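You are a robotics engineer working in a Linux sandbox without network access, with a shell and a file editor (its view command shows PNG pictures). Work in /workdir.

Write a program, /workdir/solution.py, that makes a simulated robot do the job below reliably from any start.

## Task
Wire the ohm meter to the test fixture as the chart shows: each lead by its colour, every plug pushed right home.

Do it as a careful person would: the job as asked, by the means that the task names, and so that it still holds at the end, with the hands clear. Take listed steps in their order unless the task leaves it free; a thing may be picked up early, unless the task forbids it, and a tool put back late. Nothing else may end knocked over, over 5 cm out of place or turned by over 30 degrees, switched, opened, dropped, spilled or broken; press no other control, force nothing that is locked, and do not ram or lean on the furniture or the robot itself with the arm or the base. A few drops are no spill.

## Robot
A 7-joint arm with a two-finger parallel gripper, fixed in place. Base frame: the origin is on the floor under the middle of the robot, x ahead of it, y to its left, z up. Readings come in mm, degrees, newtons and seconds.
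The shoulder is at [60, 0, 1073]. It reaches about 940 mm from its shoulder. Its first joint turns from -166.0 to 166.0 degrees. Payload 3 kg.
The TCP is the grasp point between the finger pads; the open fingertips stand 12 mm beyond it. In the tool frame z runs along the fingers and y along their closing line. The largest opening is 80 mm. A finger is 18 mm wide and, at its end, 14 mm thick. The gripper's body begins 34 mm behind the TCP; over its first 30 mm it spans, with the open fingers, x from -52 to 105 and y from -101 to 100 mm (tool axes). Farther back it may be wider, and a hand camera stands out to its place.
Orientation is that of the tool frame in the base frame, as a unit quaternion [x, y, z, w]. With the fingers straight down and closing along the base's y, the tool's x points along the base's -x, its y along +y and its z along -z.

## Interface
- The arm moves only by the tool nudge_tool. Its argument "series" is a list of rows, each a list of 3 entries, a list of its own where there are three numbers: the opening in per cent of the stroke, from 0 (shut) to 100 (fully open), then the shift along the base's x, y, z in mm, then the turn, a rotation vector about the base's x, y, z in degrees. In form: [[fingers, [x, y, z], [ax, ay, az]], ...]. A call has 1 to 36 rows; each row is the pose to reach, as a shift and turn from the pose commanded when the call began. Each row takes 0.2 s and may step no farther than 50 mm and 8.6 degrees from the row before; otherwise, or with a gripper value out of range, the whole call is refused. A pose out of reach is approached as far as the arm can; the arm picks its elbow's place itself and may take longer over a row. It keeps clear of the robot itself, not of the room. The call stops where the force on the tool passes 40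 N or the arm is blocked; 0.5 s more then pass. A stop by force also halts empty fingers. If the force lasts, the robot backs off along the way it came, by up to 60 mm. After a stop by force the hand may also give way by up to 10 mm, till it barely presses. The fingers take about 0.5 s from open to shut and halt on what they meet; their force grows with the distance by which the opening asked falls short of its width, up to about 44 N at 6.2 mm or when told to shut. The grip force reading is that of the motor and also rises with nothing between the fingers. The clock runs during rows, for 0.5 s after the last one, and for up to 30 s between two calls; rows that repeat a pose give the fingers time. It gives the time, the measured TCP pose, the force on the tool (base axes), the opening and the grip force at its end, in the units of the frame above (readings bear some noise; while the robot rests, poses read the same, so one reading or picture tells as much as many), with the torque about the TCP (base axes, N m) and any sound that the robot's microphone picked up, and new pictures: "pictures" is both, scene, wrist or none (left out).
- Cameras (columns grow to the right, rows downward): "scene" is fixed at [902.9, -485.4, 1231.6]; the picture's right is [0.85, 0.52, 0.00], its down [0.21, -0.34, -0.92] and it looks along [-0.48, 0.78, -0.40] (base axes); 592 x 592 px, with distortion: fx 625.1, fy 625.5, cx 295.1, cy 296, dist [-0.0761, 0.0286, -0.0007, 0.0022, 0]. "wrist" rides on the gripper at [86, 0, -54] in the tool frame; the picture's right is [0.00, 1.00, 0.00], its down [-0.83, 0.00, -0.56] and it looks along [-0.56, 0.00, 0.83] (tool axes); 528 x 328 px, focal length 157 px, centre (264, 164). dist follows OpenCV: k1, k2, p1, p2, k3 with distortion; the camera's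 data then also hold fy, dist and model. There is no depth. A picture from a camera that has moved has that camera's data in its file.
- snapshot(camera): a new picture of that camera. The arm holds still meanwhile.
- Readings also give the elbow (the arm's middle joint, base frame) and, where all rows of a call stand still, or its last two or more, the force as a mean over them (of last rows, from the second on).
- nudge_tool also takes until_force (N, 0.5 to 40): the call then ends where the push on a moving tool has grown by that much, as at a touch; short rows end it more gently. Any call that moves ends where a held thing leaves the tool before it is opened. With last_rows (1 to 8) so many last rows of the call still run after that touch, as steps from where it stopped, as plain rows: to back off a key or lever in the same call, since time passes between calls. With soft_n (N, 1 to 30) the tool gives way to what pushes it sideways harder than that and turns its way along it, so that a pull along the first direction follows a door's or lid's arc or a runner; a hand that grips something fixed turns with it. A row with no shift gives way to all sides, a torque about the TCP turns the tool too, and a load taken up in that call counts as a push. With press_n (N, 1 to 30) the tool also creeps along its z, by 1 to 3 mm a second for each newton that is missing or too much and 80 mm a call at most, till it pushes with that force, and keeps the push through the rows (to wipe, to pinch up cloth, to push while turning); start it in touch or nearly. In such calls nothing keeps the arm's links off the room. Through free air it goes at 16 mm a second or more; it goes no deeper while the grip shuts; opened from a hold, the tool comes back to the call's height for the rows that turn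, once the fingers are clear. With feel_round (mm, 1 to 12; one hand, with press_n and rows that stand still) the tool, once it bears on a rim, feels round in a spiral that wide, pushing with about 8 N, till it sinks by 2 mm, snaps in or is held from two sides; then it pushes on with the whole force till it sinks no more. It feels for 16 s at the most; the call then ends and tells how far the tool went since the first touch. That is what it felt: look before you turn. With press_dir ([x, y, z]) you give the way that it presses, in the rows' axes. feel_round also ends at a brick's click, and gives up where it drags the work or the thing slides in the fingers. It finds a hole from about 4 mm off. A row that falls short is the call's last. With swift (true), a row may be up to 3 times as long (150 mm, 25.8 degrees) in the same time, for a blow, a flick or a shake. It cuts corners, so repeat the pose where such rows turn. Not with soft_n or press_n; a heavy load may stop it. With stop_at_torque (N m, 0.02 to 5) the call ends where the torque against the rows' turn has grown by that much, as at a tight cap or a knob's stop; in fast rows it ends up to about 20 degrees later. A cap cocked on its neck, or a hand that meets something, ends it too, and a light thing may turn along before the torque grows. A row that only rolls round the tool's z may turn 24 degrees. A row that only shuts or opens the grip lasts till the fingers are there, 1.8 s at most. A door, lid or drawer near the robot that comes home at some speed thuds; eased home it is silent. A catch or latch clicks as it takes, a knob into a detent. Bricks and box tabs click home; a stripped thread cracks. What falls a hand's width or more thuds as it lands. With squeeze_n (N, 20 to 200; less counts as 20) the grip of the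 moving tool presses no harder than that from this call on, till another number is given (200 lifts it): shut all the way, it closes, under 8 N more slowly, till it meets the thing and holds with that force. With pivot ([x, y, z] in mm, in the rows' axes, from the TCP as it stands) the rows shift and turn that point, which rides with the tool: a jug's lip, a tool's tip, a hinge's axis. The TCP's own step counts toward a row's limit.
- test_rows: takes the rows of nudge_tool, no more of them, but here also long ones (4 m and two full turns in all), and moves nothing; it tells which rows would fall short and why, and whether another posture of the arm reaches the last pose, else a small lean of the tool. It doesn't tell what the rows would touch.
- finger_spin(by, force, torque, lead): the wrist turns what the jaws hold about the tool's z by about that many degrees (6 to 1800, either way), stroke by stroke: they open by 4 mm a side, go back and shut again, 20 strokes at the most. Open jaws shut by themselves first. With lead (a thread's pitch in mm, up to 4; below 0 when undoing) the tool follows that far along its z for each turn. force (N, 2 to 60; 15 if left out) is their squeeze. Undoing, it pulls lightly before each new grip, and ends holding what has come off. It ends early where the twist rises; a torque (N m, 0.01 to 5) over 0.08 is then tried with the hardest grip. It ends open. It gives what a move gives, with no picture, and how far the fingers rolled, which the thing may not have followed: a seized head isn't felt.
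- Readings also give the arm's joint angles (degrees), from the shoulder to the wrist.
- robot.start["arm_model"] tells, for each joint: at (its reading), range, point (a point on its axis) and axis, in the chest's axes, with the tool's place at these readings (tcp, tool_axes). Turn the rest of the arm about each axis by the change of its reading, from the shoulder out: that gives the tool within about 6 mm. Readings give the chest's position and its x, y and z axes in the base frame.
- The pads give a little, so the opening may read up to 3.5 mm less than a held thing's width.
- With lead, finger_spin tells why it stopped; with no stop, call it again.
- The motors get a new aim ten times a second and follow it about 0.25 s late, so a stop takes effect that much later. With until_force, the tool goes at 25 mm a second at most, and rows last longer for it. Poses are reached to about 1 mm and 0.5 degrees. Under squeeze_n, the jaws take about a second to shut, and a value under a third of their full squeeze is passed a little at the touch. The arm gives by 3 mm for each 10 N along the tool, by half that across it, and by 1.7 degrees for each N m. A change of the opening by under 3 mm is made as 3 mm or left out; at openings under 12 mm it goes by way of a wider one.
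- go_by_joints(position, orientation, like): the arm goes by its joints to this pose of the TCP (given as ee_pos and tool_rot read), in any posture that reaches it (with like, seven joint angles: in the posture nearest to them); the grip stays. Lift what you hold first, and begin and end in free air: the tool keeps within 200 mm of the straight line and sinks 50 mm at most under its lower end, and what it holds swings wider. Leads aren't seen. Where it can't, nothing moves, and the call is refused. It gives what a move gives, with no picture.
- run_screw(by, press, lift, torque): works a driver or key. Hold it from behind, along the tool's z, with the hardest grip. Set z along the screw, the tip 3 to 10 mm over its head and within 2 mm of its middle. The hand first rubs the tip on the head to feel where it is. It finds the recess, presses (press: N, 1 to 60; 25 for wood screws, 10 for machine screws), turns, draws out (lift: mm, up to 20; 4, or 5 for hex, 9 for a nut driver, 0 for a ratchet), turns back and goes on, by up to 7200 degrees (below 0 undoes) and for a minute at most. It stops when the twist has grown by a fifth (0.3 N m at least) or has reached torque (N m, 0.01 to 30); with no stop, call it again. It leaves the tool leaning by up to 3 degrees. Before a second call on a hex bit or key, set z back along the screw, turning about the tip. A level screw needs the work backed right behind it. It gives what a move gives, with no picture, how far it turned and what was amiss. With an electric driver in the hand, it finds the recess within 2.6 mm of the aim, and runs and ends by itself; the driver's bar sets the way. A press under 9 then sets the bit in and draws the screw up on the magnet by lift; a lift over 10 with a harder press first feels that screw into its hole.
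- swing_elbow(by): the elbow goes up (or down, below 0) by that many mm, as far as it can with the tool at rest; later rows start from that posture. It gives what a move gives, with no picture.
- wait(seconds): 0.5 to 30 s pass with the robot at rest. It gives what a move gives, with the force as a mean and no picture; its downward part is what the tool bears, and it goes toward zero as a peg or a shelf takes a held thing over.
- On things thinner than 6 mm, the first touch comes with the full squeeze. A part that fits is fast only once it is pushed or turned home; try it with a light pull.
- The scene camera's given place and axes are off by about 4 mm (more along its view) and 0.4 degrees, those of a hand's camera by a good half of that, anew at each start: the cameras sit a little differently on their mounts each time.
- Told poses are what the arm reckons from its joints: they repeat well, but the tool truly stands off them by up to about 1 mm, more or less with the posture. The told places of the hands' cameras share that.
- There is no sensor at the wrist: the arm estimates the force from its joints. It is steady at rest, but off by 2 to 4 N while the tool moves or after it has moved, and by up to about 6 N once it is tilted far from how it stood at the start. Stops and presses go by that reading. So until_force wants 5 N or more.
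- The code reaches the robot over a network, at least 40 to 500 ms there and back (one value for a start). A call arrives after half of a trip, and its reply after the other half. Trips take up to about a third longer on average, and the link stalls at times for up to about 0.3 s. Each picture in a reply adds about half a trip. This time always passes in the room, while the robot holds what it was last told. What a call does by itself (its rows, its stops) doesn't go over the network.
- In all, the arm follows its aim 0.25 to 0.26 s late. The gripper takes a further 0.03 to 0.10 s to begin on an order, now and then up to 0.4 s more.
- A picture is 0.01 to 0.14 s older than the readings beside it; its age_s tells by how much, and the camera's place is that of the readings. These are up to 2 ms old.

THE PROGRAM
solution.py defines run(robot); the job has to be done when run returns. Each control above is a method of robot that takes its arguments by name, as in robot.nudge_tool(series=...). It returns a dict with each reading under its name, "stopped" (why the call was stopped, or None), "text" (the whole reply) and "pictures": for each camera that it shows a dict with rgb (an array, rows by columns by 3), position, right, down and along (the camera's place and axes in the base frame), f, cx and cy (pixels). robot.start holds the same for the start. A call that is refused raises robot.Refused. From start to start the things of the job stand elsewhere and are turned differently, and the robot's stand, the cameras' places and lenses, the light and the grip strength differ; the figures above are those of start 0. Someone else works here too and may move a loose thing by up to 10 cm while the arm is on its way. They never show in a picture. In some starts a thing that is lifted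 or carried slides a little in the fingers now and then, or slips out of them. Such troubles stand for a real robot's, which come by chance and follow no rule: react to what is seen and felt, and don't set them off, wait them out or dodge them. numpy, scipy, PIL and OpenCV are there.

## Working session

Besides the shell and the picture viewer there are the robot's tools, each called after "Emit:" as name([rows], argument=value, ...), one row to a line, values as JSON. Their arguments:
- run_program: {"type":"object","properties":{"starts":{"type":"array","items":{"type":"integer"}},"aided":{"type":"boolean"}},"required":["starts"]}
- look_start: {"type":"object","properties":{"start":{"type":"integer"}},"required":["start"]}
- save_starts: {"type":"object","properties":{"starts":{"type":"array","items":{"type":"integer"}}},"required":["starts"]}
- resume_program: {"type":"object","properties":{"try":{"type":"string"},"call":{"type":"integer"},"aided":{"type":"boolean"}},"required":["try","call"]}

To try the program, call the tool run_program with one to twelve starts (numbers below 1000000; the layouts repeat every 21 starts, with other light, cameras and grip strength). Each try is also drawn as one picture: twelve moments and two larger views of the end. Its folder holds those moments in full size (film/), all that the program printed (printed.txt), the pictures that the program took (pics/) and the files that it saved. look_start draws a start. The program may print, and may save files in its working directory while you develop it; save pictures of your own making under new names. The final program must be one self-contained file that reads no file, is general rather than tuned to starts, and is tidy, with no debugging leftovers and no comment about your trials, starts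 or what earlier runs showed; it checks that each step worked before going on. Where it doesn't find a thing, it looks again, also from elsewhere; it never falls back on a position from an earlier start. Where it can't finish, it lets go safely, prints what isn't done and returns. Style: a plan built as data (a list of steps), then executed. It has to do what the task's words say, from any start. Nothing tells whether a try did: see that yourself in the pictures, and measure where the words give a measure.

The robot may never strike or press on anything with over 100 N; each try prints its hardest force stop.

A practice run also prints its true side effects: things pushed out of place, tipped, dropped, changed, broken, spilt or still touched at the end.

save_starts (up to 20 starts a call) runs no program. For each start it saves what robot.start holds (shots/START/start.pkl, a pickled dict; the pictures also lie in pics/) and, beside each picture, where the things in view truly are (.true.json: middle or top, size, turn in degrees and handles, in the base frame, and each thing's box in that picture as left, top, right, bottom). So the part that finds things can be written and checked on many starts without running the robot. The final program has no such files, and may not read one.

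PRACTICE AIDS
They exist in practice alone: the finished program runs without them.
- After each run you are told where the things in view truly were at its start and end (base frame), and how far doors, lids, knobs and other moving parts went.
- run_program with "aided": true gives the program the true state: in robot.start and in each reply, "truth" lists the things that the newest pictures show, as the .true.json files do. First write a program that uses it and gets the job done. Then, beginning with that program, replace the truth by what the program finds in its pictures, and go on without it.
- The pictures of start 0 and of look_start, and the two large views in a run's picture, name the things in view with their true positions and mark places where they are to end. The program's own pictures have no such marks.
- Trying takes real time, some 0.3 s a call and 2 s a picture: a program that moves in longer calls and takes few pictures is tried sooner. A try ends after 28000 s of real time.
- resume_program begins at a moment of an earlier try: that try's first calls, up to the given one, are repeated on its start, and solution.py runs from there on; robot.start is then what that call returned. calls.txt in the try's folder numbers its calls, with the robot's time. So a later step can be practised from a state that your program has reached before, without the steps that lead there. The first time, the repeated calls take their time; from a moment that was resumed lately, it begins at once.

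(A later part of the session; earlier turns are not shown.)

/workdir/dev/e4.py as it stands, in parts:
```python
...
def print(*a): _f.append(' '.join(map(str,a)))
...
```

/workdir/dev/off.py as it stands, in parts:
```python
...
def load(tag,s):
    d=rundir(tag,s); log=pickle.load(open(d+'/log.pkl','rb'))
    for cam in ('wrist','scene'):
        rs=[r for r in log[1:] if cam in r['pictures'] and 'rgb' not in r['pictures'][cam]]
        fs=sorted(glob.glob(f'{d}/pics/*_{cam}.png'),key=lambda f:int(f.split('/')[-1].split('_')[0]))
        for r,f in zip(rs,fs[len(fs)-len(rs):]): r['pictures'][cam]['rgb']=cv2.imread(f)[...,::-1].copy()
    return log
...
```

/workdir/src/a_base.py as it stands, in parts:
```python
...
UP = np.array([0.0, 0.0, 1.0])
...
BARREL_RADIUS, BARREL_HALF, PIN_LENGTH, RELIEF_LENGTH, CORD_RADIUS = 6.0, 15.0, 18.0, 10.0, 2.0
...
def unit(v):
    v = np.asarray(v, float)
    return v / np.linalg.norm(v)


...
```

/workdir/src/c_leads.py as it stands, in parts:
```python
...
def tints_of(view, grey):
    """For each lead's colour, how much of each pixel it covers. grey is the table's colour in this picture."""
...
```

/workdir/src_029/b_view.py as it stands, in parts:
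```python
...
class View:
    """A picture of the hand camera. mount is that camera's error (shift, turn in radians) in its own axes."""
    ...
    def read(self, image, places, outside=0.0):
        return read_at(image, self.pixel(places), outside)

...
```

View /workdir/view/a.png

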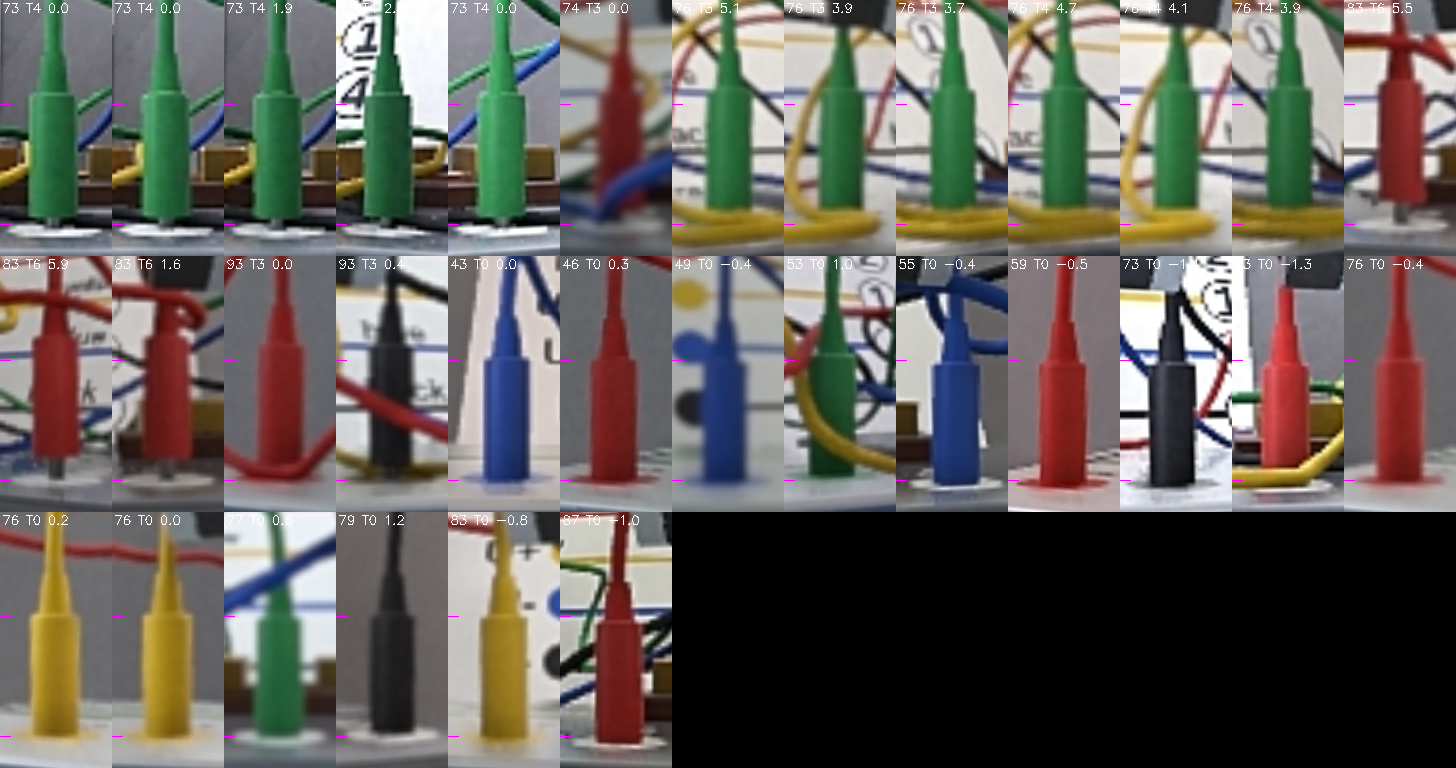

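```bash
cd /workdir && sed -n 1,22p src/c_leads.py | cut -c1-140; cat > dev/t_sh2.py <<'EOF'
import sys
sys.path.insert(0,'/workdir/dev')
from off import *
D=pickle.load(open('/workdir/dev/sh.pkl','rb'))
V={}
for d in D:
    k=(d['tag'],d['s'],d['n'])
    if k not in V:
        V[k]=View(d['reply'],d['mount']); V[k].tints=tints_of(V[k],d['grey'])
    d['view']=V[k]
def sh(view, socket, colour, P):
    side, levels, own = unit(np.cross(socket - view.place, UP)), np.arange(8, 50, 0.2), view.tints[colour]
    middle = (levels > 12) & (levels < 27)
    def face(*across):
        bulge = np.sqrt(np.clip(BARREL_RADIUS ** 2 - np.square(across), 0, None))
        return socket + levels[:, None, None] * UP + np.outer(across, side) + np.outer(bulge, np.cross(side, UP))
    shift = max(np.outer(np.arange(-3, 3.1, 0.25), side),
                key=lambda s: view.read(own, face(-4.8, 4.8, -7.2, 7.2)[middle] + s).mean(0) @ [1, 1, -1, -1])
    places = face(-P['c'], P['c'], 0, -3, 3) + shift
    painted = view.read(own, places[middle]).mean(1) > 0.4
    if painted.mean() < 0.3: return None,0
    image = view.read(np.log(view.rgb + 0.1), places[:, :2])
    unlike = np.linalg.norm(image - np.median(image[middle][painted], 0), axis=-1)
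    w=P['w']
    mean=ndimage.uniform_filter1d(unlike, 2*w+1, axis=0)
    below, above = np.roll(mean,w+P['g'],0), np.roll(mean,-w-P['g'],0)
    score=((above-below)/(above+below+P['e'])).clip(P['lo'],None).mean(1)*(levels>26)*(levels<44)
    slope = ndimage.gaussian_filter1d(np.minimum(unlike,P['cap']), 4, axis=0, order=1).mean(1)
    near=abs(levels-levels[score.argmax()])<P['near']
    return float(levels[np.where(near,slope,-9).argmax()]-30), score.max()
def ev(P,show=False):
    R=[sh(d['view'],d['place'],d['colour'],P) for d in D]
    E=[]
    for k in V:
        I=[i for i,d in enumerate(D) if (d['tag'],d['s'],d['n'])==k and R[i][0] is not None]
        u=np.median([R[i][0]-(D[i]['true'] if D[i]['true']>1.5 else 0) for i in I])
        E+=[(R[i][0]-u-(D[i]['true'] if D[i]['true']>1.5 else 0),R[i][1],i,u) for i in I]
    e=np.array([x[0] for x in E]); U=np.array([x[3] for x in E])
    print(P,'n',len(e),'>1:',(abs(e)>1).sum(),'>1.6:',(e>1.6).sum(),(e<-1.6).sum(),'bias %.1f %.1f %.1f'%(U.min(),np.median(U),U.max()))
    if show:
        for x in E:
            if abs(x[0])>1.1 : d=D[x[2]]; print('  ',d['s'],d['n'],d['colour'],d['true'],'err %.1f score %.2f'%x[:2])
        print(np.percentile([x[1] for x in E],[1,5,10,25,50]).tolist())
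    return E
if __name__=='__main__':
    B=dict(c=4.8,w=8,g=2,e=0.15,lo=-1,cap=9,near=1.3)
    ev(B,True)
    for k,vs in dict(c=(4.5,5.1),w=(5,12,16),e=(0.05,0.4),lo=(0,),cap=(0.5,),near=(0.1,2)).items():
        for v in vs: ev({**B,k:v})
EOF
python3 dev/t_sh2.py
```

```text
# ---------------------------------------------------------------- leads in pictures

HUES = {"red": (1.0, 0.68), "yellow": (46.0, 0.74), "green": (133.0, 0.55), "blue": (223.0, 0.61)}
MISFITS = {"black": 0.16}


def tints_of(view, grey):
    """For each lead's colour, how much of each pixel it covers. grey is the table's colour in this picture."""
    image = view.rgb / np.asarray(grey, np.float32)
    hue, bright = cv2.cvtColor(image, cv2.COLOR_RGB2HSV)[..., 0], image.max(-1)
    saturation = (bright - image.min(-1)) / np.maximum(bright, 0.3)
    tints = {colour: np.clip((saturation / full - 0.15) / 0.7, 0, 1) * np.clip((26 - abs(wrap(hue - own))) / 8, 0, 1)
             for colour, (own, full) in HUES.items()}
    around = np.minimum(cv2.morphologyEx(cv2.GaussianBlur(bright, (0, 0), 1), cv2.MORPH_CLOSE, np.ones((29, 29))), 1.2)
    dark = np.clip((0.82 - bright / np.maximum(around, 0.55)) / 0.36, 0, 1)
    tints["black"] = dark * np.clip((0.3 - saturation) / 0.12, 0, 1)
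    return {colour: tint.astype(np.float32) for colour, tint in tints.items()}


class Plug:
    """middle is that of the barrel, axis points toward the pin."""

{'c': 4.8, 'w': 8, 'g': 2, 'e': 0.15, 'lo': -1, 'cap': 9, 'near': 1.3} n 337 >1: 27 >1.6: 12 6 bias -2.6 -0.6 1.0
   44 68 black 0.0 err 2.2 score 0.51
   44 69 red 0.0 err 3.4 score 0.37
   49 60 blue 0.0 err 6.4 score 0.34
   51 67 blue 0.0 err -2.8 score 0.53
   53 71 blue 0.0 err 2.6 score 0.48
   55 63 red 0.0 err 1.3 score 0.23
   57 69 black 0.0 err 4.8 score 0.48
   59 81 blue 0.0 err 1.4 score 0.22
   73 102 green 4.0 err -1.1 score 0.38
   74 72 black 0.0 err -2.0 score 0.45
   74 72 green 0.0 err -3.2 score 0.42
   74 73 green 0.0 err 5.2 score 0.29
   75 77 black 0.0 err 2.0 score 0.48
   76 71 green 3.0 err 2.6 score 0.63
   76 74 yellow 0.0 err 1.2 score 0.37
   76 81 blue 0.0 err 5.7 score 0.27
   76 84 red 0.0 err 7.8 score 0.32
   76 85 red 0.0 err 8.0 score 0.32
   77 67 blue 0.0 err 1.2 score 0.62
   78 60 blue 0.0 err -3.2 score 0.52
   78 60 black 0.0 err 3.0 score 0.44
   81 74 black 0.0 err -1.2 score 0.48
   83 79 blue 0.0 err 1.2 score 0.67
   87 67 yellow 0.0 err -1.8 score 0.25
   87 67 blue 0.0 err -1.6 score 0.63
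   87 67 black 0.0 err 1.2 score 0.72
   93 84 yellow 0.0 err -4.6 score 0.33
[0.26850034832954406, 0.3569367527961731, 0.4291005551815033, 0.5374146699905396, 0.6435610055923462]
{'c': 4.5, 'w': 8, 'g': 2, 'e': 0.15, 'lo': -1, 'cap': 9, 'near': 1.3} n 337 >1: 21 >1.6: 11 6 bias -1.8 -0.6 1.0
{'c': 5.1, 'w': 8, 'g': 2, 'e': 0.15, 'lo': -1, 'cap': 9, 'near': 1.3} n 337 >1: 43 >1.6: 14 15 bias -2.0 -0.6 1.2
{'c': 4.8, 'w': 5, 'g': 2, 'e': 0.15, 'lo': -1, 'cap': 9, 'near': 1.3} n 337 >1: 32 >1.6: 19 5 bias -2.0 -0.6 1.0
{'c': 4.8, 'w': 12, 'g': 2, 'e': 0.15, 'lo': -1, 'cap': 9, 'near': 1.3} n 337 >1: 38 >1.6: 10 13 bias -2.0 -0.6 1.0
{'c': 4.8, 'w': 16, 'g': 2, 'e': 0.15, 'lo': -1, 'cap': 9, 'near': 1.3} n 337 >1: 32 >1.6: 7 19 bias -2.0 -0.6 1.0
{'c': 4.8, 'w': 8, 'g': 2, 'e': 0.05, 'lo': -1, 'cap': 9, 'near': 1.3} n 337 >1: 33 >1.6: 10 11 bias -2.6 -0.6 1.0
{'c': 4.8, 'w': 8, 'g': 2, 'e': 0.4, 'lo': -1, 'cap': 9, 'near': 1.3} n 337 >1: 34 >1.6: 19 5 bias -2.0 -0.6 1.4
{'c': 4.8, 'w': 8, 'g': 2, 'e': 0.15, 'lo': 0, 'cap': 9, 'near': 1.3} n 337 >1: 25 >1.6: 12 6 bias -2.0 -0.6 1.0
{'c': 4.8, 'w': 8, 'g': 2, 'e': 0.15, 'lo': -1, 'cap': 0.5, 'near': 1.3} n 337 >1: 32 >1.6: 14 9 bias -2.6 -1.0 0.4
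{'c': 4.8, 'w': 8, 'g': 2, 'e': 0.15, 'lo': -1, 'cap': 9, 'near': 0.1} n 337 >1: 36 >1.6: 14 5 bias -3.8 -1.2 0.4
{'c': 4.8, 'w': 8, 'g': 2, 'e': 0.15, 'lo': -1, 'cap': 9, 'near': 2} n 337 >1: 37 >1.6: 17 7 bias -2.0 -0.6 2.0
```

```bash
cd /workdir && cat > dev/t_sh3.py <<'EOF'
import sys
sys.path.insert(0,'/workdir/dev')
import t_sh2
from t_sh2 import *
def sh(view, socket, colour, P, dbg=None):
    side, levels, own = unit(np.cross(socket - view.place, UP)), np.arange(8, 46, 0.2), view.tints[colour]
    middle = levels < 27
    def face(across):
        bulge = np.sqrt(np.clip(BARREL_RADIUS ** 2 - np.square(across), 0, None))
        return socket + levels[:, None, None] * UP + np.outer(across, side) + np.outer(bulge, np.cross(side, UP))
    shift = max(np.outer(np.arange(-3, 3.1, 0.25), side),
                key=lambda s: view.read(own, face([-4.8, 4.8, -7.2, 7.2])[middle] + s).mean(0) @ [1, 1, -1, -1])
    c=P['c']
    places = face([-c, c, -2, 2, -8.5, 8.5]) + shift
    tint=view.read(own, places)
    painted = tint[middle,:4].mean(1) > 0.4
    if painted.mean() < 0.3: return None,0
    image = view.read(np.log(view.rgb + 0.1), places)
    ref=np.median(image[middle][painted], 0)[[0,1,2,3,0,1]]
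    d=image-ref
    if colour!='black': d=d-P['k']*d.mean(-1,keepdims=True)
    unlike=np.linalg.norm(d,axis=-1)
    if P['mode']=='tint' and colour!='black' or P['mode']=='alltint':
        like=np.clip(tint/np.median(tint[middle][painted],0)[[0,1,2,3,0,1]].clip(0.3),0,1)
    else:
        like=np.clip(1-unlike/(P['sb'] if colour=='black' else P['s']),0,1)
    weight=np.clip(like[:,2:4]*P['a']-P['b'],0,1)*np.clip(1-P['o']*like[:,4:],0,1)
    gain=((like[:,:2]-P['t'])*weight).sum(1)*0.2
    total=np.cumsum(gain)-P['prior']*np.minimum(abs(levels-29.5),3)-9*(levels<25)
    i=total.argmax()
    return float(levels[i]-30), total[i]-total[abs(levels-levels[i])>2].max()
t_sh2.sh=sh
B=dict(c=4.8,k=0.7,mode='log',s=0.7,sb=0.9,a=2,b=0.5,o=0.8,t=0.55,prior=0.0)
if __name__=='__main__':
    ev(B,True)
    for k,vs in dict(mode=('tint','alltint'),c=(4.5,5.1),k=(0,1),s=(0.5,1.0),sb=(0.6,1.3),o=(0,1),t=(0.45,0.65),b=(0,1)).items():
        for v in vs: print(k,v,end=' '); ev({**B,k:v})
EOF
sed -i "s/print(P,'n',len(e)/print('n',len(e)/" dev/t_sh2.py; python3 dev/t_sh3.py
```

```text
n 337 >1: 54 >1.6: 10 19 bias -2.1 -0.4 1.4
   44 69 red 0.0 err -3.0 score 0.03
   47 67 black 0.0 err -2.6 score 0.37
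   47 68 yellow 0.0 err 2.8 score 0.21
   49 61 yellow 0.0 err -1.6 score 0.46
   49 61 green 0.0 err 1.2 score 0.32
   49 61 blue 0.0 err 5.2 score 0.14
   49 61 black 0.0 err -1.4 score 1.40
   51 67 blue 0.0 err 2.8 score 0.40
   51 67 black 0.0 err -2.2 score 0.05
   51 68 yellow 0.0 err 11.4 score 0.07
   53 71 blue 0.0 err 1.2 score 0.43
   53 71 black 0.0 err -1.4 score 0.77
   55 63 red 0.0 err -3.2 score 0.00
   55 79 red 0.0 err -3.2 score 0.16
   57 70 red 0.0 err -3.8 score 0.75
   57 70 blue 0.0 err 1.2 score 0.27
   59 80 black 0.0 err -1.2 score 0.89
   59 81 blue 0.0 err -1.8 score 0.25
   60 75 red 0.0 err -2.8 score 0.19
   73 81 black 0.0 err -1.3 score 0.70
   74 72 yellow 0.0 err 1.6 score 0.25
   74 72 black 0.0 err -3.6 score 0.00
   74 72 green 0.0 err -3.6 score 0.01
   75 77 black 0.0 err -4.2 score 0.07
   75 78 green 0.0 err 1.4 score 0.43
   76 71 green 3.0 err 1.8 score 0.42
   76 73 black 0.0 err -1.4 score 0.39
   76 74 yellow 0.0 err 1.6 score 0.54
   76 74 blue 0.0 err -4.0 score 0.56
   76 75 blue 0.0 err 1.6 score 0.09
   76 75 black 0.0 err -3.0 score 0.28
   76 76 blue 0.0 err 1.2 score 0.30
   76 77 red 0.0 err 1.4 score 0.47
   76 81 blue 0.0 err 1.2 score 0.09
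   76 84 red 0.0 err -4.2 score 0.00
   76 85 red 0.0 err -4.6 score 0.00
   76 93 black 0.0 err -1.4 score 0.44
   76 95 yellow 1.0 err 1.6 score 0.66
   76 100 black 0.0 err -1.5 score 1.00
   76 101 yellow 1.0 err 1.3 score 0.61
   77 67 black 0.0 err -2.2 score 0.76
   78 60 yellow 0.0 err 1.4 score 0.48
   78 60 black 0.0 err -4.6 score 0.33
   78 61 yellow 0.0 err -3.4 score 0.00
   79 61 blue 0.0 err 2.4 score 0.02
   79 62 blue 0.0 err 12.2 score 0.14
   80 78 blue 0.0 err 1.2 score 0.40
   81 74 black 0.0 err -2.6 score 0.37
   83 79 blue 0.0 err 1.6 score 0.61
   87 67 yellow 0.0 err 1.6 score 0.31
   87 67 blue 0.0 err 3.4 score 0.03
   93 84 yellow 0.0 err 1.8 score 0.05
   93 84 red 0.0 err -1.6 score 0.58
[0.0, 0.06598110198974609, 0.18175239562988282, 0.42294979095458984, 0.6590280532836914]
mode tint n 337 >1: 66 >1.6: 9 23 bias -2.2 -1.0 1.8
mode alltint n 337 >1: 65 >1.6: 11 23 bias -2.0 -0.8 1.8
c 4.5 n 337 >1: 45 >1.6: 11 13 bias -2.2 -0.6 1.2
c 5.1 n 337 >1: 80 >1.6: 21 35 bias -2.1 -0.0 5.0
k 0 n 337 >1: 58 >1.6: 6 36 bias -2.5 -1.2 0.6
k 1 n 337 >1: 129 >1.6: 64 35 bias -2.0 0.3 15.8
s 0.5 n 337 >1: 46 >1.6: 5 29 bias -2.4 -0.8 0.8
s 1.0 n 337 >1: 132 >1.6: 57 41 bias -1.8 0.6 15.8
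sb 0.6 n 337 >1: 69 >1.6: 12 31 bias -2.1 -0.4 1.4
sb 1.3 n 337 >1: 48 >1.6: 12 14 bias -2.0 -0.4 1.4
o 0 n 337 >1: 57 >1.6: 13 17 bias -2.1 -0.4 1.4
o 1 n 337 >1: 54 >1.6: 9 20 bias -2.1 -0.6 1.4
t 0.45 n 337 >1: 74 >1.6: 29 21 bias -2.0 -0.0 5.4
t 0.65 n 337 >1: 47 >1.6: 4 31 bias -2.3 -0.8 1.0
b 0 n 337 >1: 52 >1.6: 8 19 bias -2.1 -0.4 1.4
b 1 n 337 >1: 53 >1.6: 13 17 bias -2.1 -0.4 1.4
```

```bash
cd /workdir && cat > dev/t_sh4.py <<'EOF'
import sys
sys.path.insert(0,'/workdir/dev')
import t_sh2
from t_sh2 import *
levels=np.arange(8, 46, 0.2)
def curve(view, socket, colour, P):
    side, own = unit(np.cross(socket - view.place, UP)), view.tints[colour]
    middle = levels < 27
    def face(across):
        bulge = np.sqrt(np.clip(BARREL_RADIUS ** 2 - np.square(across), 0, None))*P['bulge']
        return socket + levels[:, None, None] * UP + np.outer(across, side) + np.outer(bulge, np.cross(side, UP))
    shift = max(np.outer(np.arange(-3, 3.1, 0.25), side),
                key=lambda s: view.read(own, face([-5.5, 5.5, -6.5, 6.5])[middle] + s).mean(0) @ [1, 1, -1, -1] if P['sh'] else view.read(own, face([-4.8, 4.8, -7.2, 7.2])[middle] + s).mean(0) @ [1, 1, -1, -1])
    c,o=P['c'],P['o']
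    places = face([-c, c, -1.5, 1.5, -o, o]) + shift
    tint=view.read(own, places)
    painted = tint[middle,:4].mean(1) > 0.4
    if painted.mean() < 0.3: return None
    image = view.read(view.rgb**P['g'], places)
    ref=np.median(image[middle][painted], 0)
    notch,back=image[:,:2],image[:,4:]
    way=ref[:2]-back; c2=(way**2).sum(-1)
    alpha=np.clip(((notch-back)*way).sum(-1)/(c2+1e-4),0,1)
    weight=c2/(c2+P['e']**2)*np.clip(tint[:,2:4]*P['a']-P['b'],0,1)
    gain=((alpha-P['t'])*weight).sum(1)*0.2
    if P['win']:
        k=np.arange(-40,41)*0.2; kern=np.sign(k)*np.exp(-abs(k)/P['win'])
        return np.convolve(gain,kern,'same')/2*(levels>25.5)*(levels<44)
    return np.cumsum(gain)-9*(levels<25)
def sh(view, socket, colour, P):
    total=curve(view,socket,colour,P)
    if total is None: return None,0
    i=total.argmax()
    return float(levels[i]-30), total[i]-total[abs(levels-levels[i])>2].max()
t_sh2.sh=sh
B=dict(c=4.7,o=7.8,g=1,e=0.15,a=3,b=0.6,t=0.65,win=0,sh=0,bulge=1)
if __name__=='__main__':
    ev(B,True)
    for k,vs in dict(c=(4.4,5.0),o=(7.2,8.5),g=(0.5,2),e=(0.07,0.3),t=(0.55,0.75),b=(0,1.5),win=(2,4),sh=(1,),bulge=(0,)).items():
        for v in vs: print(k,v,end=' '); ev({**B,k:v})
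EOF
python3 dev/t_sh4.py
```

```text
n 337 >1: 42 >1.6: 16 15 bias -2.2 -0.8 0.8
   43 81 black 0.0 err 1.4 score 0.54
   43 82 blue 0.0 err -3.8 score 0.02
   44 68 black 0.0 err 3.2 score 0.86
   46 68 green 0.0 err 1.8 score 0.00
   46 68 blue 0.0 err -1.6 score 1.22
   46 68 black 0.0 err -1.6 score 1.02
   47 68 green 0.0 err -1.4 score 0.55
   49 60 black 0.0 err 2.8 score 0.59
   49 61 green 0.0 err 2.2 score 0.50
   51 67 blue 0.0 err 2.2 score 0.21
   53 71 blue 0.0 err 4.4 score 0.00
   55 63 red 0.0 err -3.1 score 0.00
   55 79 red 0.0 err -1.4 score 0.69
   56 67 blue 0.0 err 3.4 score 0.37
   56 68 yellow 0.0 err -4.2 score 0.10
   57 69 black 0.0 err 2.2 score 0.23
   57 70 red 0.0 err -4.0 score 0.00
   59 81 blue 0.0 err -1.8 score 0.20
   60 75 yellow 0.0 err -2.0 score 0.06
   74 72 yellow 0.0 err 1.6 score 0.47
   74 72 black 0.0 err -3.4 score 0.00
   74 72 green 0.0 err -2.6 score 0.29
   74 73 green 0.0 err -3.6 score 0.00
   75 77 black 0.0 err -4.2 score 0.00
   76 71 blue 0.0 err 3.2 score 0.33
   76 74 yellow 0.0 err 6.4 score 1.27
   76 74 blue 0.0 err -4.2 score 0.00
   76 75 blue 0.0 err 5.2 score 0.57
   76 81 blue 0.0 err 5.3 score 0.47
   76 84 red 0.0 err -4.0 score 0.00
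   76 85 red 0.0 err -4.4 score 0.00
   76 93 blue 0.0 err 4.8 score 0.31
   76 100 blue 0.0 err 4.5 score 0.21
   77 67 blue 0.0 err 1.2 score 0.66
   78 60 yellow 0.0 err 1.2 score 1.04
   78 61 yellow 0.0 err -3.8 score 0.07
   79 62 blue 0.0 err 2.4 score 0.51
   83 80 yellow 0.0 err 1.6 score 0.69
   87 67 yellow 0.0 err -1.4 score 0.49
   87 67 blue 0.0 err -2.4 score 0.00
   87 67 green 0.0 err 3.2 score 0.32
   93 83 green 0.0 err -1.6 score 0.56
[0.0, 0.09126000404357912, 0.3137086868286133, 0.6231575012207031, 0.8607826232910156]
c 4.4 n 337 >1: 42 >1.6: 18 9 bias -2.0 -0.8 1.0
c 5.0 n 337 >1: 49 >1.6: 15 24 bias -2.4 -0.8 0.8
o 7.2 n 337 >1: 38 >1.6: 17 13 bias -2.2 -0.8 0.8
o 8.5 n 337 >1: 43 >1.6: 15 13 bias -2.2 -0.8 1.0
g 0.5 n 337 >1: 43 >1.6: 16 17 bias -2.3 -0.8 0.8
g 2 n 337 >1: 42 >1.6: 20 9 bias -2.0 -0.6 1.6
e 0.07 n 337 >1: 43 >1.6: 17 16 bias -2.2 -0.8 0.8
e 0.3 n 337 >1: 40 >1.6: 17 12 bias -2.2 -0.8 1.4
t 0.55 n 337 >1: 48 >1.6: 20 9 bias -2.0 -0.6 1.6
t 0.75 n 337 >1: 46 >1.6: 11 26 bias -2.4 -1.0 0.6
b 0 n 337 >1: 42 >1.6: 16 13 bias -2.2 -0.8 0.8
b 1.5 n 337 >1: 42 >1.6: 15 13 bias -2.2 -0.8 0.8
win 2 n 337 >1: 52 >1.6: 40 4 bias -1.9 -0.2 1.8
win 4 n 337 >1: 51 >1.6: 33 5 bias -1.9 -0.4 1.8
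sh 1 n 337 >1: 55 >1.6: 19 19 bias -2.2 -0.8 1.0
bulge 0 n 337 >1: 36 >1.6: 15 11 bias -2.0 -0.6 1.0
```

```bash
cd /workdir && cat > dev/t_sh5.py <<'EOF'
import sys
sys.path.insert(0,'/workdir/dev')
import t_sh2
from t_sh2 import *
levels=np.arange(8, 46, 0.2)
def curve(view, socket, colour, P):
    side, own = unit(np.cross(socket - view.place, UP)), view.tints[colour]
    middle = levels < 27
    def face(*across):
        return socket + levels[:, None, None] * UP + np.outer(across, side)
    shift = max(np.outer(np.arange(-3, 3.1, 0.25), side), key=lambda s: view.read(own, face(-4.8, 4.8, -7.2, 7.2)[middle] + s).mean(0) @ [1, 1, -1, -1])
    c=P['c']
    places = face(-c, c, -1.5, 1.5, -P['o'], P['o']) + shift + P['bulge']*np.cross(side,UP)
    tint=view.read(own, places)
    painted = tint[middle,:4].mean(1) > 0.4
    if painted.mean() < 0.3: return None
    image = view.read(np.log(view.rgb + 0.1), places)
    ref=np.median(image[middle][painted], 0)
    unlike = np.linalg.norm(image - ref[[0,1,2,3,0,1]], axis=-1)
    w=P['w']
    mean=ndimage.uniform_filter1d(unlike, 2*w+1, axis=0)
    below, above = np.roll(mean,w+P['g'],0), np.roll(mean,-w-P['g'],0)
    step=(above-below)[:,:2]-P['u']*np.maximum(above-below,0)[:,2:4]-P['v']*np.maximum(above-below,0)[:,4:]
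    score=(step/((above+below)[:,:2]+P['e'])).clip(P['lo'],None)
    score=score*np.clip(1-P['q']*np.maximum(below[:,:2]-0.1,0),0,1)
    return score.mean(1)*(levels>25.5)*(levels<44)
def sh(view, socket, colour, P):
    total=curve(view,socket,colour,P)
    if total is None: return None,0
    i=total.argmax()
    return float(levels[i]-30), total[i]-total[abs(levels-levels[i])>2].max()
t_sh2.sh=sh
B=dict(c=4.5,o=8,w=7,g=2,e=0.3,lo=0,u=0.7,v=0.0,q=1,bulge=3)
if __name__=='__main__':
    ev(B,True)
    for k,vs in dict(c=(4.2,4.8),w=(4,10),g=(0,4),e=(0.15,0.6),lo=(-1,),u=(0,1.2),v=(0.5,1),q=(0,2)).items():
        for v in vs: print(k,v,end=' '); ev({**B,k:v})
EOF
python3 dev/t_sh5.py
```

```text
n 337 >1: 30 >1.6: 10 3 bias -2.2 -1.0 0.8
   44 68 black 0.0 err 2.2 score 0.03
   47 68 yellow 0.0 err 3.2 score 0.12
   49 61 green 0.0 err 1.4 score 0.10
   49 61 blue 0.0 err 5.6 score 0.03
   51 67 blue 0.0 err 4.0 score 0.05
   51 67 black 0.0 err -1.2 score 0.31
   55 63 red 0.0 err 9.6 score 0.03
   55 63 blue 0.0 err -1.6 score 0.23
   57 69 black 0.0 err 4.2 score 0.25
   57 70 red 0.0 err -3.2 score 0.06
   57 70 green 0.0 err -1.2 score 0.21
   59 81 blue 0.0 err -1.8 score 0.03
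   73 121 black 0.0 err -1.2 score 0.17
   74 72 black 0.0 err 14.6 score 0.04
   74 72 green 0.0 err -1.4 score 0.09
   75 77 black 0.0 err 2.0 score 0.15
   76 71 green 3.0 err 1.2 score 0.14
   76 72 yellow 0.0 err 1.4 score 0.03
   76 75 yellow 0.0 err 1.2 score 0.13
   76 76 yellow 0.0 err 1.2 score 0.03
   76 81 blue 0.0 err 4.2 score 0.06
   76 101 yellow 1.0 err 1.2 score 0.09
   77 67 blue 0.0 err 1.2 score 0.22
   78 60 yellow 0.0 err 1.2 score 0.03
   78 60 black 0.0 err 1.4 score 0.17
   80 77 black 0.0 err -1.2 score 0.32
   87 67 yellow 0.0 err 2.2 score 0.04
   87 67 blue 0.0 err -2.6 score 0.00
   93 83 blue 0.0 err -1.2 score 0.12
   93 84 red 0.0 err -1.2 score 0.11
[0.026156696081161498, 0.056748068332672125, 0.09121399819850923, 0.15984953939914703, 0.24279329180717468]
c 4.2 n 337 >1: 18 >1.6: 9 5 bias -2.0 -1.0 0.8
c 4.8 n 337 >1: 36 >1.6: 10 8 bias -2.2 -1.0 0.8
w 4 n 337 >1: 31 >1.6: 12 5 bias -2.2 -0.8 0.6
w 10 n 337 >1: 27 >1.6: 7 8 bias -2.2 -1.0 0.8
g 0 n 337 >1: 29 >1.6: 12 2 bias -2.4 -1.2 0.4
g 4 n 337 >1: 25 >1.6: 9 7 bias -2.2 -0.8 0.8
e 0.15 n 337 >1: 29 >1.6: 10 5 bias -2.4 -1.0 0.6
e 0.6 n 337 >1: 28 >1.6: 12 2 bias -2.0 -0.8 0.8
lo -1 n 337 >1: 31 >1.6: 10 3 bias -2.2 -1.0 0.8
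u 0 n 337 >1: 22 >1.6: 6 7 bias -2.4 -1.0 0.6
u 1.2 n 337 >1: 38 >1.6: 13 7 bias -2.0 -0.8 0.8
v 0.5 n 337 >1: 33 >1.6: 12 2 bias -3.4 -1.0 0.8
v 1 n 337 >1: 36 >1.6: 12 4 bias -3.4 -1.0 0.6
q 0 n 337 >1: 26 >1.6: 15 3 bias -2.0 -0.8 0.8
q 2 n 337 >1: 25 >1.6: 6 4 bias -2.3 -1.0 0.6
```

```bash
cd /workdir && cat > dev/t_sh6.py <<'EOF'
import sys
sys.path.insert(0,'/workdir/dev')
from t_sh2 import *
levels=np.arange(8, 46, 0.2)
AC=np.round(np.arange(-9,9.01,0.1),1)
S=[]
for d in D:
    view,socket,colour=d['view'],d['place'],d['colour']
    side, own = unit(np.cross(socket - view.place, UP)), view.tints[colour]; middle=levels<27
    face=lambda *across: socket + levels[:, None, None] * UP + np.outer(across, side)+3*np.cross(side,UP)
    shift = max(np.outer(np.arange(-3, 3.1, 0.25), side), key=lambda s: view.read(own, face(-4.8, 4.8, -7.2, 7.2)[middle] + s).mean(0) @ [1, 1, -1, -1])
    p=face(*AC)+shift
    S.append((view.read(own,p),view.read(np.log(view.rgb+0.1),p)))
ix=lambda *a:[int(round((x+9)*10)) for x in a]
def curve(i,P):
    tint,image=S[i]; middle=levels<27; c=P['c']; I=ix(-c,c,-P['m'],P['m'])
    tint,image=tint[:,I],image[:,I]
    painted=tint[middle].mean(1)>0.4
    d=image-np.median(image[middle][painted],0)
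    if D[i]['colour']!='black': d=d-P['k']*d.mean(-1,keepdims=True)
    unlike=np.minimum(np.linalg.norm(d,axis=-1),P['cap'])
    w,w2=P['w'],P['w2']
    below=np.roll(ndimage.uniform_filter1d(unlike,2*w+1,axis=0),w+P['g'],0); above=np.roll(ndimage.uniform_filter1d(unlike,2*w2+1,axis=0),-w2-P['g'],0)
    step=(above-below)[:,:2]-P['u']*np.maximum(above-below,0)[:,2:4]
    score=(step/((above+below)[:,:2]+P['e'])).clip(0,None)*np.exp(-P['q']*below[:,:2])
    return (score**P['p']).mean(1)*(levels>25.5)*(levels<44)
keys=[(d['tag'],d['s'],d['n']) for d in D]; true=np.array([d['true'] if d['true']>1.5 else 0 for d in D])
def ev(P,show=False):
    C=np.array([curve(i,P) for i in range(len(D))]); h=levels[C.argmax(1)]-30-true
    u=np.array([np.median(h[[j for j in range(len(D)) if keys[j]==k]]) for k in keys]); e=h-u
    rel=levels[None]-30-true[:,None]-u[:,None]
    good=np.where(abs(rel)<=1.3,C,0).max(1); bad=np.where(abs(rel)>1.5,C,0).max(1)
    m=(good-bad)/np.median(good)
    loss=(1/(1+np.exp(m/0.1))).sum()
    if show:
        print('>1',(abs(e)>1).sum(),'>1.5',(e>1.5).sum(),(e<-1.5).sum(),'bias',np.percentile(u,[0,50,100]),'good',np.percentile(good,[2,10,50]).tolist())
        mm=np.array([c.max()-c[abs(levels-levels[c.argmax()])>2].max() for c in C]); print('margins of wrong',np.sort(mm[abs(e)>1.5]).round(2).tolist(),'all',np.percentile(mm,[10,25,50]).round(2).tolist())
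        print('proud',[(round(h[i]+true[i]-u[i],1),true[i]) for i in range(len(D)) if true[i]])
    return loss
B=dict(c=4.3,m=1.5,w=8,w2=8,g=2,e=0.3,u=0.3,q=2,k=0,cap=9,p=1)
G=dict(c=(4.0,4.2,4.4,4.6),m=(0,1.5,2.5),w=(5,8,12,16),w2=(4,6,8,12),g=(0,2,4,6),e=(0.1,0.3,0.6,1.5),u=(0,0.3,0.6),q=(0,1,2,4),k=(0,0.4,0.7),cap=(0.4,0.7,9),p=(0.5,1))
best=ev(B,True)
for r in range(2):
    for k,vs in G.items():
        for v in vs:
            l=ev({**B,k:v})
            if l<best-0.15: best,B=l,{**B,k:v}
print(B,best); ev(B,True)
EOF
timeout 500 python3 dev/t_sh6.py; grep -n "def measure" -A22 src/f_look.py | cut -c1-150; sed -n 58,84p runs/034_start74/dbg.txt | cut -c1-110
```

```text
>1 24 >1.5 9 9 bias [-2.5 -1.2  0.6] good [0.11975667655467986, 0.22621791958808898, 0.4657753109931946]
margins of wrong [0.009999999776482582, 0.009999999776482582, 0.019999999552965164, 0.019999999552965164, 0.019999999552965164, 0.019999999552965164, 0.019999999552965164, 0.03999999910593033, 0.03999999910593033, 0.05000000074505806, 0.05000000074505806, 0.05999999865889549, 0.05999999865889549, 0.07000000029802322, 0.10000000149011612, 0.14000000059604645, 0.18000000715255737, 0.23999999463558197] all [0.08, 0.13, 0.18]
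proud [(np.float64(3.7), np.float64(4.0)), (np.float64(3.3), np.float64(4.0)), (np.float64(3.7), np.float64(4.0)), (np.float64(3.7), np.float64(4.0)), (np.float64(3.9), np.float64(4.0)), (np.float64(3.4), np.float64(3.0)), (np.float64(4.2), np.float64(3.0)), (np.float64(3.6), np.float64(3.0)), (np.float64(3.6), np.float64(3.0)), (np.float64(3.6), np.float64(4.0)), (np.float64(4.0), np.float64(4.0)), (np.float64(3.8), np.float64(4.0)), (np.float64(5.8), np.float64(6.0)), (np.float64(6.0), np.float64(6.0)), (np.float64(5.8), np.float64(6.0)), (np.float64(3.0), np.float64(3.0)), (np.float64(3.4), np.float64(3.0))]
{'c': 4.0, 'm': 1.5, 'w': 5, 'w2': 4, 'g': 0, 'e': 0.3, 'u': 0, 'q': 2, 'k': 0, 'cap': 9, 'p': 1} 18.57861
>1 14 >1.5 6 7 bias [-2.4 -1.2  0.4] good [0.07856057345867157, 0.19102124571800233, 0.3407471179962158]
margins of wrong [0.009999999776482582, 0.009999999776482582, 0.009999999776482582, 0.009999999776482582, 0.029999999329447746, 0.029999999329447746, 0.029999999329447746, 0.09000000357627869, 0.10999999940395355, 0.10999999940395355, 0.11999999731779099, 0.20999999344348907, 0.20999999344348907] all [0.11, 0.18, 0.26]
proud [(np.float64(3.4), np.float64(4.0)), (np.float64(3.1), np.float64(4.0)), (np.float64(3.3), np.float64(4.0)), (np.float64(3.7), np.float64(4.0)), (np.float64(3.6), np.float64(4.0)), (np.float64(3.4), np.float64(3.0)), (np.float64(3.6), np.float64(3.0)), (np.float64(3.0), np.float64(3.0)), (np.float64(3.6), np.float64(3.0)), (np.float64(3.8), np.float64(4.0)), (np.float64(3.6), np.float64(4.0)), (np.float64(3.8), np.float64(4.0)), (np.float64(6.0), np.float64(6.0)), (np.float64(6.0), np.float64(6.0)), (np.float64(5.6), np.float64(6.0)), (np.float64(3.0), np.float64(3.0)), (np.float64(3.0), np.float64(3.0))]
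63:    def measure(self, view, name):
64-        """Adds a view of a box to the fit of the boxes' places and the camera's mount."""
65-        seen = self.sight(view, name)
66-        if len(seen) < 3 and name in (rows := find_rows(view, self.bench.boxes[name].middle[2])):
67-            self.bench.boxes[name] = rows[name]
68-            seen = self.sight(view, name)
69-        self.sightings += seen
70-        if self.sightings:
71-            self.arm.mount = adjust(self.bench.boxes, self.sightings)
72-            view.remount(self.arm.mount)
73-
74-    def survey(self):
75-        """Finds the instruments and the table's edge."""
76-        self.arm.set_fingers(FINGERS_AJAR)
77-        self.bench = bench = Bench(self.find_boxes())
78-        for name in bench.boxes:
79-            for distance, pitches in ((170, (12, 24, 36)), (165, (58, 50))):
80-                view = self.look_at(bench.boxes[name].middle, distance, bench.heading, pitches)
81-                if view:
82-                    self.measure(view, name)
83-                note("survey", name, [len(self.sightings)], bench.boxes[name].middle, bench.boxes[name].heading)  # dbg
84-            if sum(s[1] == name for s in self.sightings) < 4:
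85-                raise Trouble(f"the {name}'s sockets could not be measured")
--
108:    def measure_again(self, name):
109-        """Looks whether an instrument still stands where it was, and follows it if not."""
110-        for _ in range(2):
111-            box = self.bench.boxes[name]
112-            view = self.look_at(box.middle, 220, box.heading + 90, (24, 34))
113-            found = view and find_again(view, box, name == "fixture")
114-            note("again", name, found and np.linalg.norm(found.sockets() - box.sockets(), axis=1).max())  # dbg
115-            if not found or np.linalg.norm(found.sockets() - box.sockets(), axis=1).max() < 2.5:
116-                return
117-            self.bench.boxes[name] = found
118-
119-    def table_view(self, right):
120-        view = self.look_at(self.bench.spot(right, 120), 250, self.bench.heading, (20, 30, 42))
121-        return view and self.bench.prepare(view)
122-
123-    def scan(self):
124-        """Looks along the whole table."""
125-        order = (-280, 0, 280) if self.bench.right_of(self.arm.place) < 0 else (280, 0, -280)
126-        self.views = list(filter(None, (self.table_view(right) for right in order)))
127-        if not self.views:
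128-            raise Trouble("the table can't be looked at")
129-        return self.views
130-
take (40.0, 0, 0) clutter 0.00 high 0.22
width 10.30 #37
slide 0.40 T(ax0 tilt-1)
landing u-320 d164 e94 h120 f190 ('meter', 4) 0.00
refused [-68., 36.,104.] [ -4.,-25., 55.]
refused [-86., 20.,137.] [ 19.,-19., 30.]
refused [-81., 24.,131.] [ 48.,-18., -0.]
posture off True [-77., 30.,126.,146.,-29., 55., 22.] [ 48.,-18., -0.,147., -0., 50., -0.]
refused [-70., 40.,113.] [ -1.,-26., 59.]
refused [-73., 18.,135.] [ 20.,-19., 33.]
refused [-74., 25.,130.] [ 48.,-18., -0.]
posture off True [-73., 32.,122.,146.,-33., 57., 25.] [ 48.,-18., -0.,147., -0., 50., -0.]
refused [-69., 36.,115.] [ -4.,-23., 61.]
refused [-70., 16.,131.] [ 20.,-15., 32.]
refused [-71., 22.,125.] [ 48.,-12., -0.]
posture off True [-68., 27.,117.,142.,-32., 50., 23.] [ 48.,-12., -0.,143., -0., 44., -0.]
refused [-67., 29.,114.] [ -7.,-21., 63.]
refused [-71., 14.,130.] [ 20.,-14., 31.]
refused [-72., 20.,125.] [ 48.,-12., -0.]
posture off True [-70., 25.,119.,142.,-30., 50., 22.] [ 48.,-12., -0.,143., -0., 44., -0.]
refused [-66., 27.,113.] [-10.,-18., 64.]
refused [-69., 12.,126.] [19.,-9.,31.]
refused [-68., 16.,119.] [48.,-7.,-0.]
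posture off True [-64., 18.,113.,138.,-25., 44., 18.] [ 48., -7., -0.,139.,  0., 40., -0.]
refused [-62., 20.,109.] [ -7.,-12., 59.]
refused [-68., 12.,121.] [21.,-8.,29.]
carry ('meter', 4) 0 wound 0.00 #38
```

```bash
cd /workdir && grep -n "def find_again" -A34 src/*.py | cut -d- -f3- | cut -c1-140; sed -n 1,50p src/f_look.py | cut -c1-140; sed -n 94,109p src/c_leads.py
```

```text
src/b_view.py:187:def find_again(view, box, lighter):
    """The box near where it was, by its row of discs, in which plugs may stand. None where no row shows."""
    sheet = Sheet(box.middle, box.heading, 220, 160, 1.5)
    light = np.log(view.read(view.rgb.min(-1), sheet.places()) + 0.06)
    image = cv2.GaussianBlur(light if lighter else -light, (0, 0), 1)
    grid, ring = sheet.pixel(sheet.places()), towards(np.arange(0, 360, 22.5))[:, :2] * sheet.scale
    steps = np.sort([read_at(image, grid + 9.5 * d) - read_at(image, grid + 13.5 * d) for d in ring], 0)
    discs = cv2.GaussianBlur(np.clip(steps[5:11].mean(0), 0, 0.6), (0, 0), 1.5)
    middles, found = grid[70:-70, 160:-160], []
    for swing in np.arange(-35, 35.1, 0.5):
        row = np.array([read_at(discs, middles + i * PITCH * sheet.scale * towards(swing)[:2]) for i in range(-2, 3)])
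        score = np.sqrt(row).mean(0) ** 2
        found.append((score.max(), tuple(middles.reshape(-1, 2)[score.argmax()]), swing))
    score, pixel, swing = max(found)
    return Box(sheet.place(pixel), box.heading + swing) if score > 0.2 else None


def adjust(boxes, sightings, sideways=0.0):
    """Fits the boxes' places and the camera's mount to all sightings (view, box name, socket, pixel).

    These don't tell how far the camera sits off to the side; that is given as sideways.
    """
    names, views = list(boxes), list({id(s[0]): s[0] for s in sightings}.values())
    which = np.array([views.index(s[0]) for s in sightings])
    box_of, number = np.array([names.index(s[1]) for s in sightings]), np.array([s[2] - 2 for s in sightings])
    flat = np.array([(s[3] - s[0].centre) / s[0].focal for s in sightings])
    told_place = np.array([s[0].told_place for s in sightings])
    told_axes = np.array([s[0].told_axes for s in sightings])
    first = np.concatenate([np.zeros(6)] + [[*boxes[n].middle, boxes[n].heading] for n in names]
                           + [np.zeros(3 * len(views))])
    split = 6 + 4 * len(names)

    def misses(x):
        poses, wobble = x[6:split].reshape(-1, 4)[box_of], x[split:].reshape(-1, 3)
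        places = poses[:, :3] + towards(poses[:, 3]) * (PITCH * number)[:, None]
# ---------------------------------------------------------------- looking

class Scout:
    """Takes the arm round the bench and finds out where things are."""

    def __init__(self, robot):
        self.arm = Arm(robot)
        self.bench = None
        self.floor = robot.start["chest position"][2] - SHOULDER_HEIGHT
        self.sightings, self.views, self.wiring = [], [], {}
        self.carried = np.zeros((0, 3))

    def gaps(self, joints, wrist_only=False):
        """For each posture, how far the wrist, the hand and what it carries keep from everything."""
        tcp, tool, points, _ = self.arm.kinematics.forward(joints)
        shape = np.vstack([HAND, finger_points(self.arm.opening), self.carried])[:0 if wrist_only else None]
        places = np.concatenate([tcp[:, None] + shape @ tool.transpose(0, 2, 1), points[:, 5:6]], 1)
        radius = np.append(np.zeros(len(shape)), WRIST_RADIUS)
        if self.bench is None:
            return (places[..., 2] - radius).min(1) - self.floor - 150
        return (np.minimum(self.bench.clearance(places), places[..., 2] - self.bench.level - 12) - radius).min(1)

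    def wrist_is_clear(self, joints):
        return self.gaps(joints[None], wrist_only=True)[0] > 5

    def postures(self, place, tool):
        return self.arm.kinematics.postures(place, tool, self.arm.joints, self.floor)

    def go(self, place, tool, near=None):
        """Travels to a pose, in a posture like near if that is given. False if there is no way."""
        if near is None:
            goals = [joints for _, joints in self.postures(place, tool)[:3]]
        else:
            goals, miss = self.arm.kinematics.solve(place, tool, [near])
            goals = goals[miss < 1]
        return self.arm.travel(place, tool, [q for q in goals if self.gaps(q[None])[0] > 3], self.gaps)

    def look_at(self, target, distance, heading, pitches):
        """A view of target from the first of these pitches that the arm can take, or None."""
        for pitch in pitches:
            back = UP * np.cos(np.radians(pitch)) - towards(heading) * np.sin(np.radians(pitch))
            if self.go(*camera_pose(target + distance * back, heading, pitch)):
                return self.arm.look()
        return None

    def find_boxes(self):
        aim = where_the_colours_are(self.arm.robot.start["pictures"]["scene"], self.floor + 30)
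        azimuth, boxes = 0.0 if aim is None else heading_of(aim - SHOULDER), {}
        for swing, reach in ((0, 620), (15, 520), (-20, 700), (45, 600), (-45, 600), (90, 600), (-90, 600)):
            target = at_height(SHOULDER + reach * towards(azimuth + swing), self.floor + BOX_HEIGHT)
def barrel_end(view, plug):
    """How far ahead of where plug has it the front end of a held barrel shows, or None."""
    along = np.arange(-12, 17, 0.2)
    beside_pin = np.outer([-4.0, -3.2, 3.2, 4.0], np.cross(unit(plug.middle - view.place), plug.axis))
    places = plug.middle + (BARREL_HALF + along)[:, None, None] * plug.axis + beside_pin
    image = np.dstack([np.log(view.rgb + 0.1), 3 * view.tints[plug.colour]])
    profile = ndimage.gaussian_filter1d(view.read(image, places), 3.5, axis=0, order=1)
    slope = np.linalg.norm(profile, axis=-1).mean(1) / 0.2
    peaks = slope * (slope == ndimage.maximum_filter1d(slope, 15)) * (along > -7.5)
    edges = along[peaks > max(0.15, 0.45 * peaks.max())]
    if len(edges) == 0:
        return None
    behind = (along > edges[0] - 4.5) & (along < edges[0] - 1.5)
    return float(edges[0]) if view.read(view.tints[plug.colour], places[behind]).mean() > 0.5 else None
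```

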